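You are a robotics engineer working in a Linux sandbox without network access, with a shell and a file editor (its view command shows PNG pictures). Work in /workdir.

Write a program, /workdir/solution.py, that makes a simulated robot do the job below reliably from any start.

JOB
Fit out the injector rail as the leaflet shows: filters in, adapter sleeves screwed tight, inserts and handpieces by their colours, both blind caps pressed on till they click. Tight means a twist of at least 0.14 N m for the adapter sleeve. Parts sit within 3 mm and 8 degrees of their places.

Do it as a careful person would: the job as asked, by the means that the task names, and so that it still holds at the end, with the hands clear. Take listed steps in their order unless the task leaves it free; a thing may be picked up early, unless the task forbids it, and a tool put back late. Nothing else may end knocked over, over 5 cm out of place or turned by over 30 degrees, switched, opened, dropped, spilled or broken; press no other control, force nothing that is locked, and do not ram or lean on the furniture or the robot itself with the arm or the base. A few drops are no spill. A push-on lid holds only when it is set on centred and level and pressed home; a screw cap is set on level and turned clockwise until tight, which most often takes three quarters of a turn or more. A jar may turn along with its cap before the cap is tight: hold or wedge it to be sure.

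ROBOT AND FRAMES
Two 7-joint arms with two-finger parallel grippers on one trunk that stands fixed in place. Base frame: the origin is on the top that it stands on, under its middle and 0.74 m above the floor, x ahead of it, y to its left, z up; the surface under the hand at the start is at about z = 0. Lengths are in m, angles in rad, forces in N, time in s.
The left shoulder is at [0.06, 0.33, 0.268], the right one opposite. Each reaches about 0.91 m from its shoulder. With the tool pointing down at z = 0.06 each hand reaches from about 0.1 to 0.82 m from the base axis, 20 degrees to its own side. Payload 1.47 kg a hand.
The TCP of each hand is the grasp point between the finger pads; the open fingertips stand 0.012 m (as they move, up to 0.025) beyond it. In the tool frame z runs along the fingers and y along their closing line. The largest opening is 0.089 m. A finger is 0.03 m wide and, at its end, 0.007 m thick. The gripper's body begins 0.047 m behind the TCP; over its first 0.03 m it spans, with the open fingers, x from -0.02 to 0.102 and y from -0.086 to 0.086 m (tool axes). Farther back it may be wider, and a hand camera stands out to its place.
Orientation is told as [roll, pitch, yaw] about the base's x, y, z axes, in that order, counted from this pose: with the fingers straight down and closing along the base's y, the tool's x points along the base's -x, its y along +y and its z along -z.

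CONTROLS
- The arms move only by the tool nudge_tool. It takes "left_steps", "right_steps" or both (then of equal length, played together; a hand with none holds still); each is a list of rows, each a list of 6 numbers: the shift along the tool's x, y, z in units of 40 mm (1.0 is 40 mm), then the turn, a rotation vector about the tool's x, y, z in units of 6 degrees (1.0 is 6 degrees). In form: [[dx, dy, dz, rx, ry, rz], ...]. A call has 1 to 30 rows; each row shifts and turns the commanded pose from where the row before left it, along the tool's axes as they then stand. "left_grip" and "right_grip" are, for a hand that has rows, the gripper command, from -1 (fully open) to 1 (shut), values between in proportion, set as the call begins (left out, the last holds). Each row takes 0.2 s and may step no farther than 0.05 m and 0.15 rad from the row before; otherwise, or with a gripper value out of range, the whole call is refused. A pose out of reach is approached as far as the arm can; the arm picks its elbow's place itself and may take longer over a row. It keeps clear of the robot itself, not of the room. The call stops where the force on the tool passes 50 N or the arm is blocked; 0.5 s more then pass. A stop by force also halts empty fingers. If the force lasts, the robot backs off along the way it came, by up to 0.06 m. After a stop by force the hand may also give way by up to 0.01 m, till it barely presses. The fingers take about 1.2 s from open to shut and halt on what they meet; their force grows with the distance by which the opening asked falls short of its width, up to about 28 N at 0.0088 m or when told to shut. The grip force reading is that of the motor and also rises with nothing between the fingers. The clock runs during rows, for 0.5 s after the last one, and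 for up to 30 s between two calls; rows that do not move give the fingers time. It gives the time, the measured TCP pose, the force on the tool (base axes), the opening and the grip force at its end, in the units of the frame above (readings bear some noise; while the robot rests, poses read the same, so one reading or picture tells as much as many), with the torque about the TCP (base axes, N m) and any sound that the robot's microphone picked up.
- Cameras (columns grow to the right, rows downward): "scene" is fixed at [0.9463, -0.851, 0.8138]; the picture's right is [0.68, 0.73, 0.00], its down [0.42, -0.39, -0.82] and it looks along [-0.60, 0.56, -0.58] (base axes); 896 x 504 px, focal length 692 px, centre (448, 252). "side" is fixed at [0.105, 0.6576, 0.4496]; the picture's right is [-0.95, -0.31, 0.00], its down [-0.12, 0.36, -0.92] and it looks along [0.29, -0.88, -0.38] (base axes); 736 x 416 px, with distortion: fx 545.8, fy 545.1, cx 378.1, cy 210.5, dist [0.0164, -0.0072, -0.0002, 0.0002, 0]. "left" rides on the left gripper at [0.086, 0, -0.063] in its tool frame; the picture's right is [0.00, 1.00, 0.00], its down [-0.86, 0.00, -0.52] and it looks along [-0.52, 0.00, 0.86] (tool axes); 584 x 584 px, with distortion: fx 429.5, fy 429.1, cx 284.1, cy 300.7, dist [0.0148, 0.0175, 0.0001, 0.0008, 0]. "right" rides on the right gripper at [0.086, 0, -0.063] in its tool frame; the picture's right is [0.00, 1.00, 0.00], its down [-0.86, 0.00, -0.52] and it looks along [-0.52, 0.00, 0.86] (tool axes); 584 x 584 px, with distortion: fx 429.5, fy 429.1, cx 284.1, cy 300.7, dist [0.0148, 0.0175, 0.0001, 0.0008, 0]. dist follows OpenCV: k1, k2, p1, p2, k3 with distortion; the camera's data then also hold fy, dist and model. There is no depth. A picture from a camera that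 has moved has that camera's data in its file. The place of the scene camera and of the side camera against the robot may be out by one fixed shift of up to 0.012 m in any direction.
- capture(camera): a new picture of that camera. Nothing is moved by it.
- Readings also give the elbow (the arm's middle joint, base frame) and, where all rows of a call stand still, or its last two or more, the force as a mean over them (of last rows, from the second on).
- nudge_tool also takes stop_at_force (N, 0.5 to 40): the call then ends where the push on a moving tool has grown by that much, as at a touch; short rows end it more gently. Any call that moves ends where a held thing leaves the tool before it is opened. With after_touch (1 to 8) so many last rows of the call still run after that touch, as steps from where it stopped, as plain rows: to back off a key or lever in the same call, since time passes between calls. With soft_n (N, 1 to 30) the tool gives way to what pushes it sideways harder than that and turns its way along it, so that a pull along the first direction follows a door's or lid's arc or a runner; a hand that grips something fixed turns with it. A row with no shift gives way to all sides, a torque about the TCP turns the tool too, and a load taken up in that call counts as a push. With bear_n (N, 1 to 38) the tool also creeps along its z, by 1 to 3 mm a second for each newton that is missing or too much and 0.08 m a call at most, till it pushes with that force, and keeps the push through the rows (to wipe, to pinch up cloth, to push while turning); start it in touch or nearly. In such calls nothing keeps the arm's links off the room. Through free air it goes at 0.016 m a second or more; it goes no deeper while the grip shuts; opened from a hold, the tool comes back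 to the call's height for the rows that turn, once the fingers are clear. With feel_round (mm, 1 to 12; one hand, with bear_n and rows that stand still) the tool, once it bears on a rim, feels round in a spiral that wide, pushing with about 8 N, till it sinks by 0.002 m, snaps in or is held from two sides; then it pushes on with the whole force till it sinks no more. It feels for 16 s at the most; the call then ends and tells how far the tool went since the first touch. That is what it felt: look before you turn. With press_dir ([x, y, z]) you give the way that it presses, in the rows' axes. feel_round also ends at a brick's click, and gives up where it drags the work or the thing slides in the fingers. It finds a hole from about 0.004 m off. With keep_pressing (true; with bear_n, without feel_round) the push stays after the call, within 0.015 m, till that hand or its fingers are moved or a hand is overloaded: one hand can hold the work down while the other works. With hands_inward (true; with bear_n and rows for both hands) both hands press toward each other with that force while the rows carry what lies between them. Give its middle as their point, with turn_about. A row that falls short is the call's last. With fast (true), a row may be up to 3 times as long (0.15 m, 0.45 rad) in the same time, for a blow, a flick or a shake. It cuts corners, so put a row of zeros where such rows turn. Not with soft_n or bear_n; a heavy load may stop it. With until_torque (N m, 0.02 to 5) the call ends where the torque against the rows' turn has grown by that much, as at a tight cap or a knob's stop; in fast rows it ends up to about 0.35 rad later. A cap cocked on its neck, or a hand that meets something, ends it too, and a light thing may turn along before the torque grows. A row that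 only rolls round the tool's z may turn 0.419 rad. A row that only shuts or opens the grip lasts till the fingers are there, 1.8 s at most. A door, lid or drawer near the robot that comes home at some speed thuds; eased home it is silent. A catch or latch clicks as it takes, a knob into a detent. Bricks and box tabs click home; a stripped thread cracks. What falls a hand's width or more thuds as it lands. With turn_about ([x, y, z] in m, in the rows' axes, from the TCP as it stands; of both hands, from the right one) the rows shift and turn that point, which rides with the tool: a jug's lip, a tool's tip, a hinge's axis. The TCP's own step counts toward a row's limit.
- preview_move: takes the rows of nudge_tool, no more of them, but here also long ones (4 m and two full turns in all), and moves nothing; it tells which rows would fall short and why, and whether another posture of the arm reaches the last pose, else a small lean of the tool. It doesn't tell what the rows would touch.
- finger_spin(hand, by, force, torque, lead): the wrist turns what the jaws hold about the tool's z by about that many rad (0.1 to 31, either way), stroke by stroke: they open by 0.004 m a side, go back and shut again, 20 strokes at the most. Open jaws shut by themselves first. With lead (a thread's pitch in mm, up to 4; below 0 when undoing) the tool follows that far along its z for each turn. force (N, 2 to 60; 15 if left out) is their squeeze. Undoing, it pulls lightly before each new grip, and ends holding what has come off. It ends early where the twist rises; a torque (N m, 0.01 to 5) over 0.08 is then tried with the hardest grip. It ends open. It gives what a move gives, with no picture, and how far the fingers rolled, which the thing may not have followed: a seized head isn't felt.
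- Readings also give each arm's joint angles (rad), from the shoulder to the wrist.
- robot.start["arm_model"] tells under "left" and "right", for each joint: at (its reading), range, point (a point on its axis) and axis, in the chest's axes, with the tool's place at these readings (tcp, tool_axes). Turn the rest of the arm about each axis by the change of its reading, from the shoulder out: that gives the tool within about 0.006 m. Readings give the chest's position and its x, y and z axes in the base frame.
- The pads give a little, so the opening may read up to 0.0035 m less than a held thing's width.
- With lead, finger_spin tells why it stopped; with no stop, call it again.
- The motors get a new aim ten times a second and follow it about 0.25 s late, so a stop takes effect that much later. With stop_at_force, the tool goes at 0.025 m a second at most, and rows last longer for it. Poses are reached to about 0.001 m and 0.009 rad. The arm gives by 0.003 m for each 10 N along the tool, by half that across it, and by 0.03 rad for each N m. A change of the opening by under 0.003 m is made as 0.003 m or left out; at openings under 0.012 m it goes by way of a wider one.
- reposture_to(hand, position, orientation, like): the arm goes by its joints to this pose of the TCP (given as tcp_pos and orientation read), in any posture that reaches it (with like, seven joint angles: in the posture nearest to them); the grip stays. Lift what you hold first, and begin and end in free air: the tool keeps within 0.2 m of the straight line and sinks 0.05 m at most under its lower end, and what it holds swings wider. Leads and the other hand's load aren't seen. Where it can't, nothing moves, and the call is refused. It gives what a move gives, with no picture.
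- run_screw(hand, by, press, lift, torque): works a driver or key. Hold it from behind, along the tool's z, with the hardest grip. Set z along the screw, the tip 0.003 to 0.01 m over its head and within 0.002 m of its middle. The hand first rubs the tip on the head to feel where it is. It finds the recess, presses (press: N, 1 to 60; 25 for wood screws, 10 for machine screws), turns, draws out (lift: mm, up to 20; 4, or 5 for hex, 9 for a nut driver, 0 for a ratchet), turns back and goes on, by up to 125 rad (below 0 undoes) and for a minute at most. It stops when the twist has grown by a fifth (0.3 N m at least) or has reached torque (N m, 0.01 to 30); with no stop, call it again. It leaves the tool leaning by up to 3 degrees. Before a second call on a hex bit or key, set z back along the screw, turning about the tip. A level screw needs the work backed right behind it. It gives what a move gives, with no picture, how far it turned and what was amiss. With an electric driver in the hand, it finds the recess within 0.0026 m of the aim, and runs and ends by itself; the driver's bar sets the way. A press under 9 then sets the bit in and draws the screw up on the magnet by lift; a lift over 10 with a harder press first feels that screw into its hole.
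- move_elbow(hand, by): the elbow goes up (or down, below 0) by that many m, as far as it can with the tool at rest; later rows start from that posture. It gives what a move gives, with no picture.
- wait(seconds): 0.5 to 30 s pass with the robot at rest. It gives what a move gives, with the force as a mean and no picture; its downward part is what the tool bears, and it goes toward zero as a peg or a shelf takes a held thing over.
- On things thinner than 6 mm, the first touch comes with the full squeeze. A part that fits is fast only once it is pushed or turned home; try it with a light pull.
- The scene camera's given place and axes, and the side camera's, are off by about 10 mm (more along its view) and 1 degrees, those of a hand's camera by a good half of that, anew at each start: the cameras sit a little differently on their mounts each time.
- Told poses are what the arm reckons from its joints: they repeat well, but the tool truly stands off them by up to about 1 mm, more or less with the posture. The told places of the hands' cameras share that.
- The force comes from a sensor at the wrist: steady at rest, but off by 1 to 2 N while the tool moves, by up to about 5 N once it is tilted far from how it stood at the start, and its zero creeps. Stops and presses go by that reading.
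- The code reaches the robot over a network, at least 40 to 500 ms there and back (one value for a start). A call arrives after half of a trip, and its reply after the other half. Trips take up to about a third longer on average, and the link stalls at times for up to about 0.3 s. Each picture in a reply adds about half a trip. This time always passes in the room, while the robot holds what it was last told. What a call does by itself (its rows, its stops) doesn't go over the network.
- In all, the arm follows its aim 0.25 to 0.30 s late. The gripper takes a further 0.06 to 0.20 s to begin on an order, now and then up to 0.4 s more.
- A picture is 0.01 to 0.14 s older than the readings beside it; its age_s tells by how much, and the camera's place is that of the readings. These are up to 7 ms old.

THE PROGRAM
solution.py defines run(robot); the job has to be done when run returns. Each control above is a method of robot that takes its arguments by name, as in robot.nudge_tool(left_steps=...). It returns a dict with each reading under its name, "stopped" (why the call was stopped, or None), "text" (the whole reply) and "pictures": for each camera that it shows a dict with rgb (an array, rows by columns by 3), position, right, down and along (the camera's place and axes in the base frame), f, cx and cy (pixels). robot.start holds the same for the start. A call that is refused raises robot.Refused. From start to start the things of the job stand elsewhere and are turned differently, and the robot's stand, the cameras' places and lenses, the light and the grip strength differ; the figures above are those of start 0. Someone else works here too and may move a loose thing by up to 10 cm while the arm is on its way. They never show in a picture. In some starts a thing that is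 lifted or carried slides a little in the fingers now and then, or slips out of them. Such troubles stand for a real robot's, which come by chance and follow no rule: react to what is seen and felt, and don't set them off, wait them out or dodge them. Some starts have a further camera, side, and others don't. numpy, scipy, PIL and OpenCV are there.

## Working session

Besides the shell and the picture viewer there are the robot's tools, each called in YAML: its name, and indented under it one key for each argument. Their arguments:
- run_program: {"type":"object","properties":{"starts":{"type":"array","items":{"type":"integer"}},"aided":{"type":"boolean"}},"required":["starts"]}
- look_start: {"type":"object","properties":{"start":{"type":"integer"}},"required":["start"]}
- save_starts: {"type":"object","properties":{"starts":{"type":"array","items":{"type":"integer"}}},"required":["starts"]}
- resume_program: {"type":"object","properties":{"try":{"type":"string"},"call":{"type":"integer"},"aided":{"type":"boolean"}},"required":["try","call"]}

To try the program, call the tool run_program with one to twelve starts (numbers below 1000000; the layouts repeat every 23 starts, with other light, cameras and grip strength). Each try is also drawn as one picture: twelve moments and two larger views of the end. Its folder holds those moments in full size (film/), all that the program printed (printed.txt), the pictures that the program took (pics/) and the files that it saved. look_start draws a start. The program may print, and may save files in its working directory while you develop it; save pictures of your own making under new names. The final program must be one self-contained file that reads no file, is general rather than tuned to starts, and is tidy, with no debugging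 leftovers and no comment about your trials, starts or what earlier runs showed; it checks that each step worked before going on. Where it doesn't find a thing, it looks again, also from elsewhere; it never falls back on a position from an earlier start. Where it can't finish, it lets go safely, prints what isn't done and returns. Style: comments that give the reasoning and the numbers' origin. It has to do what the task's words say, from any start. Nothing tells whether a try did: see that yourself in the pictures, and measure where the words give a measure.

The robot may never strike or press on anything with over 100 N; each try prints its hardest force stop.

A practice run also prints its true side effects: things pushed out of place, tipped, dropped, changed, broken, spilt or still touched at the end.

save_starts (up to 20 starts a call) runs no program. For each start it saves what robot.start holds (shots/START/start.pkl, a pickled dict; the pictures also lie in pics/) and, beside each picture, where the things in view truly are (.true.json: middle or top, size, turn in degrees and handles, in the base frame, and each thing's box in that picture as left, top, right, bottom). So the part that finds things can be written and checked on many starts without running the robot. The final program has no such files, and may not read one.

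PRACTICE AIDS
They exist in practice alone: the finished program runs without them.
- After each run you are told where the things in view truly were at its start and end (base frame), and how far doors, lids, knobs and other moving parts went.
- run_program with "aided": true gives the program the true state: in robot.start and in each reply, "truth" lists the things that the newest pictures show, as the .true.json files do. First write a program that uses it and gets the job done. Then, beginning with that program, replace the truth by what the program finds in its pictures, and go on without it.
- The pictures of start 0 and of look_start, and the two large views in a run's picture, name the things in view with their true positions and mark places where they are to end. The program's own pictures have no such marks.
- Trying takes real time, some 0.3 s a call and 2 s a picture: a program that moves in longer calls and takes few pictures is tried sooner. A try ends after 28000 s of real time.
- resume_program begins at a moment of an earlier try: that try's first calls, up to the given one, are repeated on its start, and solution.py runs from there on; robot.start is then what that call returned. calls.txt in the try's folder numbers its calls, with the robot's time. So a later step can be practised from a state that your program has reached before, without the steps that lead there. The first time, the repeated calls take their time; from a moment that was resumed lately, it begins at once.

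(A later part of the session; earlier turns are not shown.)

View /workdir/tmp/m0.png

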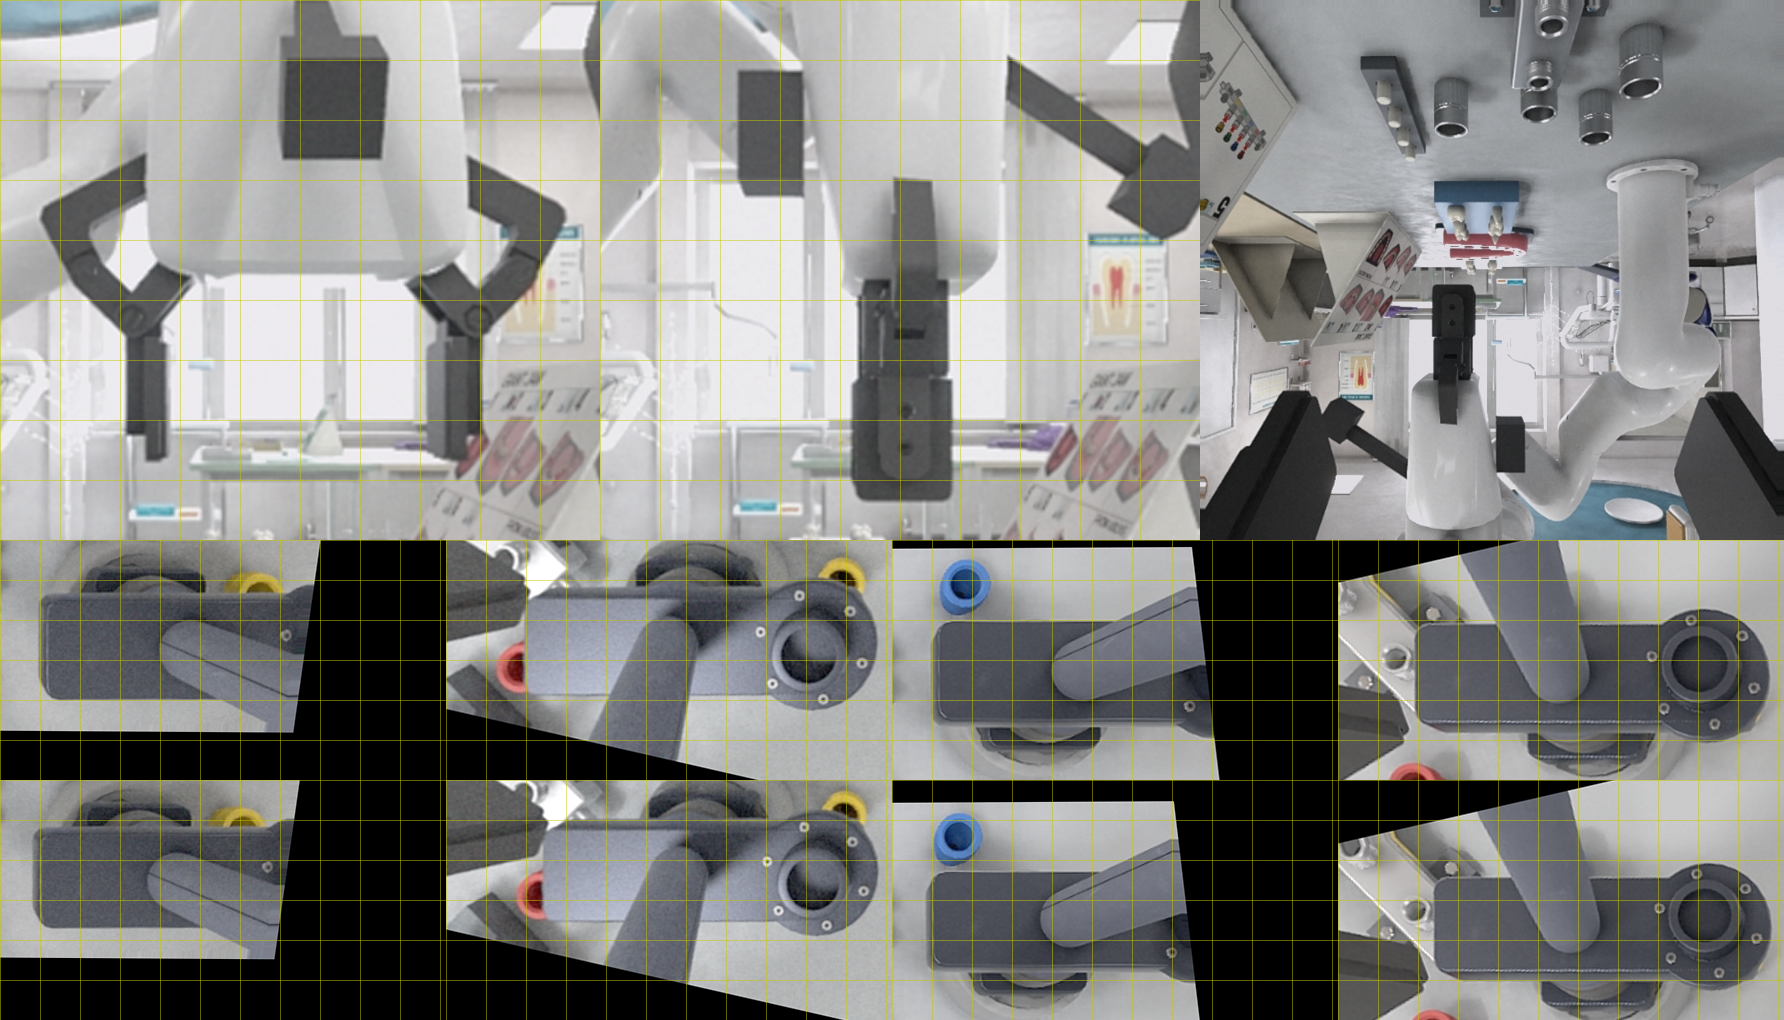

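```bash
cd /workdir; ls; ls src dev runs; cat src/a_head.py src/b_shapes.py
```

```text
dev
pics
runs
shots
solution.py
src
start0
tmp
tools_mont.py
dev:
ba1.py
cam0.py
e1.py
e2.py
e3.py
e4.py
e5.py
e6.py
e7.py
fing1.py
lib0.py
lib1.py
show.py
t1.py
t2.py
t3.py
t4.py
t5.py
t6.py
t7.py
t8.py
t9.py
v1.py
v2.py
v3.py

runs:
003_start0
004_start0
005_start0
006_start0
007_start0
008_start0
009_start1
009_start10
009_start13
009_start15
009_start19
009_start2
009_start22
009_start3
009_start5
009_start7

src:
a_head.py
b_shapes.py
c_view.py
d_find.py
"""Fits out the injector rail as its leaflet shows.

Everything is found with the two hand cameras. Each camera is first calibrated against its own
fingers, then the bench is surveyed from above, and the parts go on in the leaflet's order: filters,
sleeves, blind caps, inserts, handpieces. Each part is looked at again just before it is taken,
measured in the fingers, lowered by touch, and checked afterwards.

Lengths are in m, angles in rad, forces in N. A pose is a 4 x 4 matrix. A part's own frame has its
origin in the middle of its underside and z up along its axis.
"""
from dataclasses import dataclass, field

import cv2
import numpy as np
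from numpy.linalg import inv, norm
from scipy import ndimage
from scipy.optimize import least_squares
from scipy.spatial import ConvexHull
from scipy.spatial.transform import Rotation

UP = np.array([0.0, 0.0, 1.0])


def frame(shift=(0, 0, 0), turn=(0, 0, 0)):
    """The pose with this origin and this rotation vector."""
    pose = np.eye(4)
    pose[:3, :3] = cv2.Rodrigues(np.array(turn, float))[0]
    pose[:3, 3] = shift
    return pose


def apply(pose, points):
    return np.asarray(points) @ pose[:3, :3].T + pose[:3, 3]


def circle(radius, z=0.0, count=40):
    angle = np.arange(count) * 2 * np.pi / count
    return np.c_[radius * np.cos(angle), radius * np.sin(angle), np.full(count, z)]


def grid(*axes):
    return np.stack(np.meshgrid(*axes, indexing="ij"), -1).reshape(-1, len(axes))


# The hand camera in the tool frame, as the robot's description gives it (tilted by 31.16 degrees).
CAMERA = frame([0.086, 0, -0.063], [0, -np.radians(31.16), 0]) @ frame(turn=[0, 0, np.pi / 2])


def tip_depth(width):
    """How far the fingertips stand beyond the TCP: 0.012 when open, on links 0.055 long."""
    return np.sqrt(0.055 ** 2 - (width / 2 - 0.009) ** 2) - 0.030


# ---------------------------------------------------------------------------------------------
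# What the things look like. All sizes were measured in close, calibrated hand-camera pictures.
# ---------------------------------------------------------------------------------------------

@dataclass(frozen=True)
class Kind:
    name: str
    radius: float
    height: float
    body: tuple     # (radius, z) of the circles that make its silhouette
    rims: tuple     # circles that show on its upper end
    belts: tuple    # circles round its side, of which only the near half shows
    rest: float     # height of its underside where it waits (on the bench or in its holder)
    seat: float     # height of its underside once it is fitted
    mouth: float    # height of the rim that it goes into or onto
    reach: float    # how far above its underside the fingertips end when they take it
    hold: float     # the opening to ask for: 0 is a full squeeze; rubber is held just under its width


FILTER = Kind("filter", 0.006, 0.024, ((0.006, 0.0), (0.006, 0.0225), (0.005, 0.024)), ((0.005, 0.024),), (),
              rest=0.004, seat=0.034, mouth=0.046, reach=0.0155, hold=0.0)
SLEEVE = Kind("sleeve", 0.016, 0.043, ((0.016, 0.0), (0.016, 0.0418)), ((0.0133, 0.0412),), (),
              rest=0.0, seat=0.0345, mouth=0.046, reach=0.026, hold=0.0)
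CAP = Kind("cap", 0.014, 0.019, ((0.014, 0.0005), (0.014, 0.0184)), (), (),
           rest=0.0, seat=0.034, mouth=0.046, reach=0.005, hold=0.024)
INSERT = Kind("insert", 0.016, 0.026, ((0.0123, 0.0017), (0.0159, 0.0157), (0.0159, 0.0259)), ((0.01, 0.0246),), (),
              rest=0.0, seat=0.063, mouth=0.0775, reach=0.0165, hold=0.028)
HANDPIECE = Kind("handpiece", 0.0095, 0.119, (), (), ((0.0098, 0.0308), (0.0098, 0.0427)),
                 rest=0.006, seat=0.066, mouth=0.089, reach=0.052, hold=0.0)

HUES = {"red": 0, "yellow": 47, "green": 138, "blue": 218}   # degrees, with the bench taken as grey
PORTS = np.array([[0, 0.06 * (2.5 - k), 0.0455] for k in range(6)])   # their rims, in the rail's frame


@dataclass(eq=False)
class Part:
    kind: Kind
    colour: str     # a key of HUES, or "" for filters, sleeves and caps
    pose: np.ndarray
    score: float = 0.0

    @property
    def pos(self):
        return self.pose[:3, 3]

    def __str__(self):
        return f"{self.colour} {self.kind.name}".strip()


def strokes(lines, step):
    """Points and tangents along straight edges; the ends are left out, as corners are rounded."""
    points, tangents = [], []
    for a, b in np.array(lines, float):
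        count = max(2, int(norm(b - a) / step))
        points.append(a + (b - a) * np.linspace(0.15, 0.85, count)[:, None])
        tangents.append(np.tile((b - a) / norm(b - a), (count, 1)))
    return np.vstack(points), np.vstack(tangents)


def finger_outline(width):
    """The fingers' edges that the hand camera sees against the bench, in the tool frame."""
    y, z = width / 2, tip_depth(width) - 0.0025
    lines = [[(0.016, y + 0.002, z), (0.016, y + 0.0069, z)],
             [(0.016, y + 0.0069, z), (0.016, y + 0.0069, z - 0.014)],
             [(0.0145, y, z + 0.0012), (-0.0145, y, z + 0.0012)],
             [(-0.0145, y, z + 0.0012), (-0.0145, y, z - 0.03)]]
    if width < 0.05:   # only then does the block on a finger's back stand out from behind it
        lines += [[(0.0082, y + 0.0095, z - 0.0092), (0.0082, y + 0.0138, z - 0.0092)],
                  [(0.0082, y + 0.0138, z - 0.0092), (0.0082, y + 0.0138, z - 0.027)]]
    return strokes(np.concatenate([lines, np.multiply(lines, [1, -1, 1])]), 0.0015)


def part_outline(kind, eye):
    """Points and tangents of the edges that a camera at eye sees of a part; all in the part's frame."""
    along = np.cross(UP, circle(1.0))
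    off_axis = norm(eye[:2])
    pieces = [(circle(r, z), along) for r, z in kind.rims if eye[2] > z + 0.3 * off_axis]
    for r, z in kind.belts:
        near = circle(1.0) @ eye > 0.25 * off_axis
        pieces.append((circle(r, z)[near], along[near]))
    if kind.body:
        edges = [(circle(r, z), along) for r, z in kind.body]
        for (r, low), (upper_r, high) in zip(kind.body, kind.body[1:]):
            if r == upper_r and off_axis > r:
                for a in np.arctan2(eye[1], eye[0]) + np.arccos(r / off_axis) * np.array([-1, 1]):
                    edges.append(strokes([[(r * np.cos(a), r * np.sin(a), z) for z in (low, high)]], 0.003))
        points, tangents = map(np.vstack, zip(*edges))
        # The silhouette is what lies on the convex hull as seen from the eye.
        seen = (points - eye) @ np.linalg.svd([eye])[2].T
        flat = seen[:, 1:] / seen[:, :1]
        sides = ConvexHull(flat).equations
        outer = (flat @ sides[:, :2].T + sides[:, 2]).max(1) > -1e-4
        pieces.append((points[outer], tangents[outer]))
    return tuple(map(np.vstack, zip(*pieces)))
```

```bash
cd /workdir; cat src/c_view.py src/d_find.py
```

```text
# ---------------------------------------------------------------------------------------------
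# Pictures
# ---------------------------------------------------------------------------------------------

def slopes(rgb, scale=1.0):
    """Edge direction as a doubled angle (cos, sin), near length 1 on any clear edge and near 0 elsewhere.

    Steel is brighter or darker than its background by turns, so only the direction is of use.
    Slopes under 0.03 of the bench's brightness per pixel are mostly grain.
    """
    dx, dy = cv2.Sobel(rgb, -1, 1, 0) * (scale / 8), cv2.Sobel(rgb, -1, 0, 1) * (scale / 8)
    xx, yy, xy = (dx * dx).mean(2), (dy * dy).mean(2), (dx * dy).mean(2)
    return np.dstack([xx - yy, 2 * xy]) / (xx + yy + 0.03 ** 2)[..., None]


class View:
    """A hand camera's picture, freed of distortion and colour cast, with the hand's pose and opening."""

    def __init__(self, picture, hand, width, mount):
        self.hand, self.width = hand, width
        self.lens = np.array([[picture["f"], 0, picture["cx"]],
                              [0, picture.get("fy", picture["f"]), picture["cy"]], [0, 0, 1]], float)
        self.size = np.array(picture["rgb"].shape[1::-1])
        maps = cv2.initUndistortRectifyMap(self.lens, np.array(picture.get("dist", np.zeros(5)), float), None,
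                                           self.lens, tuple(self.size.tolist()), cv2.CV_32FC1)
        rgb = cv2.remap(picture["rgb"].astype(np.float32), *maps, cv2.INTER_CUBIC, borderMode=cv2.BORDER_REPLICATE)
        # Above the fingers the picture is mostly grey bench, which sets the white and the unit of brightness.
        rgb = np.maximum(rgb, 1)
        self.rgb = rgb / np.median(rgb[:self.size[1] * 2 // 3].reshape(-1, 3), axis=0)
        smooth = cv2.GaussianBlur(self.rgb, (0, 0), 0.8)
        self.grey = smooth.mean(2)
        self.slopes = slopes(smooth)
        hue, saturation, value = cv2.split(cv2.cvtColor(smooth, cv2.COLOR_RGB2HSV))
        self.vivid = (saturation > 0.38) & (saturation * value > 0.12)
        self.colours = {name: self.vivid & (abs((hue - h + 180) % 360 - 180) < 22) for name, h in HUES.items()}
        self.set_mount(mount)

    def set_mount(self, mount):
        """Takes the camera's pose in the tool frame, and marks the pixels that the fingers leave clear."""
        self.pose = self.hand @ mount
        self.pos = self.pose[:3, 3]
        self.from_base, self.from_tool = inv(self.pose), inv(mount)
        y, z = self.width / 2, tip_depth(self.width)
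        plate = grid([-0.016, 0.016], [y, y + 0.007], [z - 0.0015, -0.04])
        block = grid([-0.012, 0.011], [y, y + 0.016], [z - 0.011, -0.045])
        link = np.vstack([grid([-0.012, 0.016], [y, y + 0.022], [z - 0.035]), grid([0.016], [y, y + 0.055], [-0.045])])
        clear = np.ones(self.size[::-1], np.uint8)
        for corners in (plate, block, link):
            for side in (-1, 1):
                pixels = self.pixels(apply(self.from_tool, corners * [1, side, 1]))
                cv2.fillConvexPoly(clear, cv2.convexHull(pixels.astype(np.int32)), 0)
        self.clear = cv2.erode(clear, np.ones((5, 5)), borderValue=0) > 0

    def pixels(self, in_camera):
        scaled = in_camera @ self.lens.T
        return scaled[..., :2] / np.maximum(scaled[..., 2:], 1e-3)

    def project(self, points):
        return self.pixels(apply(self.from_base, points))

    def rays(self, pixels):
        rays = np.c_[pixels, np.ones(len(pixels))] @ inv(self.lens).T @ self.pose[:3, :3].T
        return rays / norm(rays, axis=1, keepdims=True)

    def on_level(self, pixel, z):
        ray = self.rays([pixel])[0]
        return self.pos + ray * (z - self.pos[2]) / min(ray[2], -0.05)

    def sample(self, image, pixels):
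        index = np.clip(np.rint(pixels), 0, self.size - 1).astype(int)
        return image[index[..., 1], index[..., 0]]

    def at(self, image, points):
        """The image's values at those of the points that are in clear sight."""
        pixels = self.project(points)
        return self.sample(image, pixels)[self.sample(self.clear, pixels)]

    def sees(self, points):
        return bool(np.all(self.sample(self.clear, self.project(points))))

    def trace(self, to_camera, points, tangents):
        """Pixels and pixel normals of an outline."""
        pixels = self.pixels(apply(to_camera, points))
        along = self.pixels(apply(to_camera, points + 1e-4 * tangents)) - pixels
        along /= norm(along, axis=1, keepdims=True) + 1e-12
        return pixels, np.c_[-along[:, 1], along[:, 0]]

    def support(self, pixels, normals, blur):
        """How well the picture's edges run across these normals at these pixels, from -1 to 1."""
        doubled = np.c_[normals[:, 0] ** 2 - normals[:, 1] ** 2, 2 * normals[:, 0] * normals[:, 1]]
        return (self.sample(cv2.GaussianBlur(self.slopes, (0, 0), blur), pixels) * doubled).sum(-1)

    def edges(self, pixels, normals, reach):
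        """The best edge within reach pixels across an outline: where it is, and whether it is clear."""
        steps = np.arange(-reach - 2, reach + 2.01, 0.5)
        across = pixels[:, None] + steps[:, None] * normals[:, None]
        along = (normals[:, ::-1] * [1, -1])[:, None]
        profile = np.mean([cv2.remap(self.rgb, (across + k * along).astype(np.float32), None, cv2.INTER_LINEAR,
                                     borderMode=cv2.BORDER_REPLICATE) for k in (-1.5, 0, 1.5)], axis=0)
        slope = np.sqrt((ndimage.gaussian_filter1d(2 * profile, 1.4, axis=1, order=1) ** 2).mean(2))
        before, here, after = slope[:, 3:-5], slope[:, 4:-4], slope[:, 5:-3]
        peaks = here * (here >= before) * (here >= after)
        best = np.arange(len(pixels)), np.argmax(peaks * np.exp(-0.5 * (steps[4:-4] / reach) ** 2), axis=1)
        vertex = 0.5 * (before - after)[best] / ((before - 2 * here + after)[best] - 1e-9)
        offset = steps[4:-4][best[1]] + 0.5 * np.clip(vertex, -1, 1)
        inside = ((pixels > 4) & (pixels < self.size - 5)).all(1)
        return pixels + offset[:, None] * normals, inside & (peaks[best] > 0.025)

    def rings(self, z, inner, outer, least, centre=None, span=0.36):
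        """Level rings at height z with edges between two radii, as (strength, middle), strongest first."""
        pixel = (self.pos[2] - z) / self.lens[0, 0]
        cell = max(0.0004, 0.75 * pixel)
        centre = self.on_level(self.size / 2, z) if centre is None else centre
        corner, count = centre[:2] - span, int(2 * span / cell) + 1
        to_picture = self.lens @ self.from_base[:3] @ [[cell, 0, corner[0]], [0, cell, corner[1]], [0, 0, z], [0, 0, 1]]
        plan = cv2.warpPerspective(self.rgb, to_picture, (count, count), borderMode=cv2.BORDER_REPLICATE,
                                   flags=cv2.INTER_LINEAR | cv2.WARP_INVERSE_MAP)
        cos, sin = cv2.split(slopes(cv2.GaussianBlur(plan, (0, 0), 0.5 * pixel / cell), pixel / cell))
        half = int(outer / cell) + 2
        y, x = np.mgrid[-half:half + 1, -half:half + 1]
        r, doubled = np.hypot(x, y), 2 * np.arctan2(y, x)
        weight = np.clip(r - inner / cell + 0.5, 0, 1) * np.clip(outer / cell - r + 0.5, 0, 1)
        weight /= weight.sum()
        match = cv2.filter2D(cos, -1, weight * np.cos(doubled)) + cv2.filter2D(sin, -1, weight * np.sin(doubled))
        found = []
        for i, j in np.argwhere(((match >= cv2.dilate(match, np.ones((half, half)))) & (match > least))[3:-3, 3:-3]):
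            patch = match[i:i + 7, j:j + 7]
            row, column = ndimage.center_of_mass(np.maximum(patch - 0.85 * patch[3, 3], 0))
            middle = np.r_[corner + cell * np.array([j + column, i + row]), z]
            if len(self.at(self.clear, middle + circle(outer))) > 32:
                found.append((float(patch[3, 3]), middle))
        return sorted(found, key=lambda ring: -ring[0])

    def blobs(self, mask, z, smallest, largest):
        """Middles, taken at height z, of the mask's patches whose area lies between two sizes (m^2)."""
        _, _, stats, middles = cv2.connectedComponentsWithStats((mask & self.clear).astype(np.uint8))
        for area, middle in zip(stats[1:, cv2.CC_STAT_AREA], middles[1:]):
            point = self.on_level(middle, z)
            if smallest < area * (apply(self.from_base, point)[2] / self.lens[0, 0]) ** 2 < largest:
                yield point


# ---------------------------------------------------------------------------------------------
# Finding things in pictures
# ---------------------------------------------------------------------------------------------

def fit_part(view, kind, place, spread, trials=None, above=-1.0):
    """Lays a part's outline onto a picture's edges; gives its pose and the share of the outline that fits.

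    place(x) is the part's pose for a few free numbers x, which are 0 for the first guess and likely to lie
    within spread of that. The best of the trials for x is the start. The outline counts from z = above up.
    """
    def outline(x):
        pose = place(x)
        points, tangents = part_outline(kind, apply(inv(pose), view.pos))
        shown = view.sample(view.clear, view.project(apply(pose, points))) & (points[:, 2] > above)
        return points[shown], tangents[shown], shown.mean()

    x = np.zeros(len(spread))
    points, tangents, _ = outline(x)
    if len(points) < 12:
        return place(x), 0.0
    if trials is not None:
        _, normals = view.trace(view.from_base @ place(x), points, tangents)
        pixels = np.array([view.project(apply(place(trial), points)) for trial in trials])
        x = trials[view.support(pixels, normals, 1.5).mean(1).argmax()]
    for reach in (3, 2, 1.5):
        points, tangents, _ = outline(x)
        if len(points) < 12:
            return place(x), 0.0
        pixels, normals = view.trace(view.from_base @ place(x), points, tangents)
        found, clear = view.edges(pixels, normals, reach)

        def misfit(y):
            return ((view.project(apply(place(y), points)) - found) * normals).sum(1)[clear]

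        x = least_squares(lambda y: np.r_[misfit(y) / 0.5, y / spread], x, loss="cauchy", x_scale=spread).x
    pixels, normals = view.trace(view.from_base @ place(x), points, tangents)
    fits = (abs(misfit(x)) < 1) & (view.support(pixels, normals, 0.5)[clear] > 0.2)
    return place(x), float(fits.sum() / len(points))


def looks_like(view, part):
    """Whether the part's colours in the picture are those of its kind."""
    kind = part.kind
    if kind is HANDPIECE:
        band = circle(kind.radius, 0.037)
        band = band[band[:, :2] @ apply(inv(part.pose), view.pos)[:2] > 0]
        face = apply(part.pose, band)
    else:
        face = apply(part.pose, circle(kind.radius * (0.85 if kind is INSERT else 0.6), kind.height))
    grey = view.at(view.grey, face)
    if len(grey) < 0.5 * len(face):
        return False
    if part.colour:
        return view.at(view.colours[part.colour], face).mean() > (0.5 if kind is HANDPIECE else 0.8)
    if view.at(view.vivid, face).mean() > 0.3:
        return False
    if kind is CAP:
        return np.percentile(grey, 90) < 0.5
    if kind is FILTER:
        return np.percentile(grey, 10) > 0.9
    return np.percentile(view.at(view.grey, apply(part.pose, circle(0.0148, kind.height))), 75) > 0.65


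def locate(view, part, within):
    """The part as this picture shows it, if it stands within that distance of where it is thought to be."""
    kind = part.kind
    step = max(0.001, 1.5 * norm(part.pos - view.pos) / view.lens[0, 0])
    span = np.arange(-within, within + 1e-6, step)
    # The holders hide the lowest 8 mm of a filter.
    pose, score = fit_part(view, kind, lambda x: frame([x[0], x[1], 0]) @ part.pose, [0.01, 0.01],
                           grid(span, span), above=0.008 if kind is FILTER else -1.0)
    seen = Part(kind, part.colour, pose, score)
    return seen if score > 0.45 and looks_like(view, seen) else None


def find_parts(view):
    """All parts that wait upright in this picture."""
    guesses = [(SLEEVE, "", middle) for _, middle in view.rings(0.0418, 0.0128, 0.0162, 0.33)]
    guesses += [(CAP, "", middle) for _, middle in view.rings(0.012, 0.0125, 0.015, 0.2)]
    guesses += [(FILTER, "", middle) for _, middle in view.rings(0.027, 0.0045, 0.0065, 0.4)]
    for colour, mask in view.colours.items():
        guesses += [(INSERT, colour, middle) for middle in view.blobs(mask, 0.018, 2e-4, 15e-4)]
        for middle in view.blobs(mask, 0.043, 2e-5, 3.5e-4):
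            # Only the band's near side shows, so the axis lies about 7 mm behind the patch.
            away = (middle - view.pos) * [1, 1, 0]
            guesses.append((HANDPIECE, colour, middle + 0.007 * away / norm(away)))
    parts = []
    for kind, colour, middle in guesses:
        part = locate(view, Part(kind, colour, frame([*middle[:2], kind.rest])), 0.006 if colour or kind is CAP else 0.002)
        if part and (kind not in (FILTER, HANDPIECE) or in_holder(view, part)):
            parts.append(part)
    return parts


def in_holder(view, part):
    """Whether dark grey lies round the part; teeth, port rims and the leaflet's prints have none."""
    radius, top = (0.012, 0.012) if part.kind is FILTER else (0.018, 0.03)
    round_it = circle(radius, top) + part.pos * [1, 1, 0]
    dark = view.at((view.grey < 0.72) & ~view.vivid, round_it)
    return len(dark) > 20 and dark.mean() > 0.55
```

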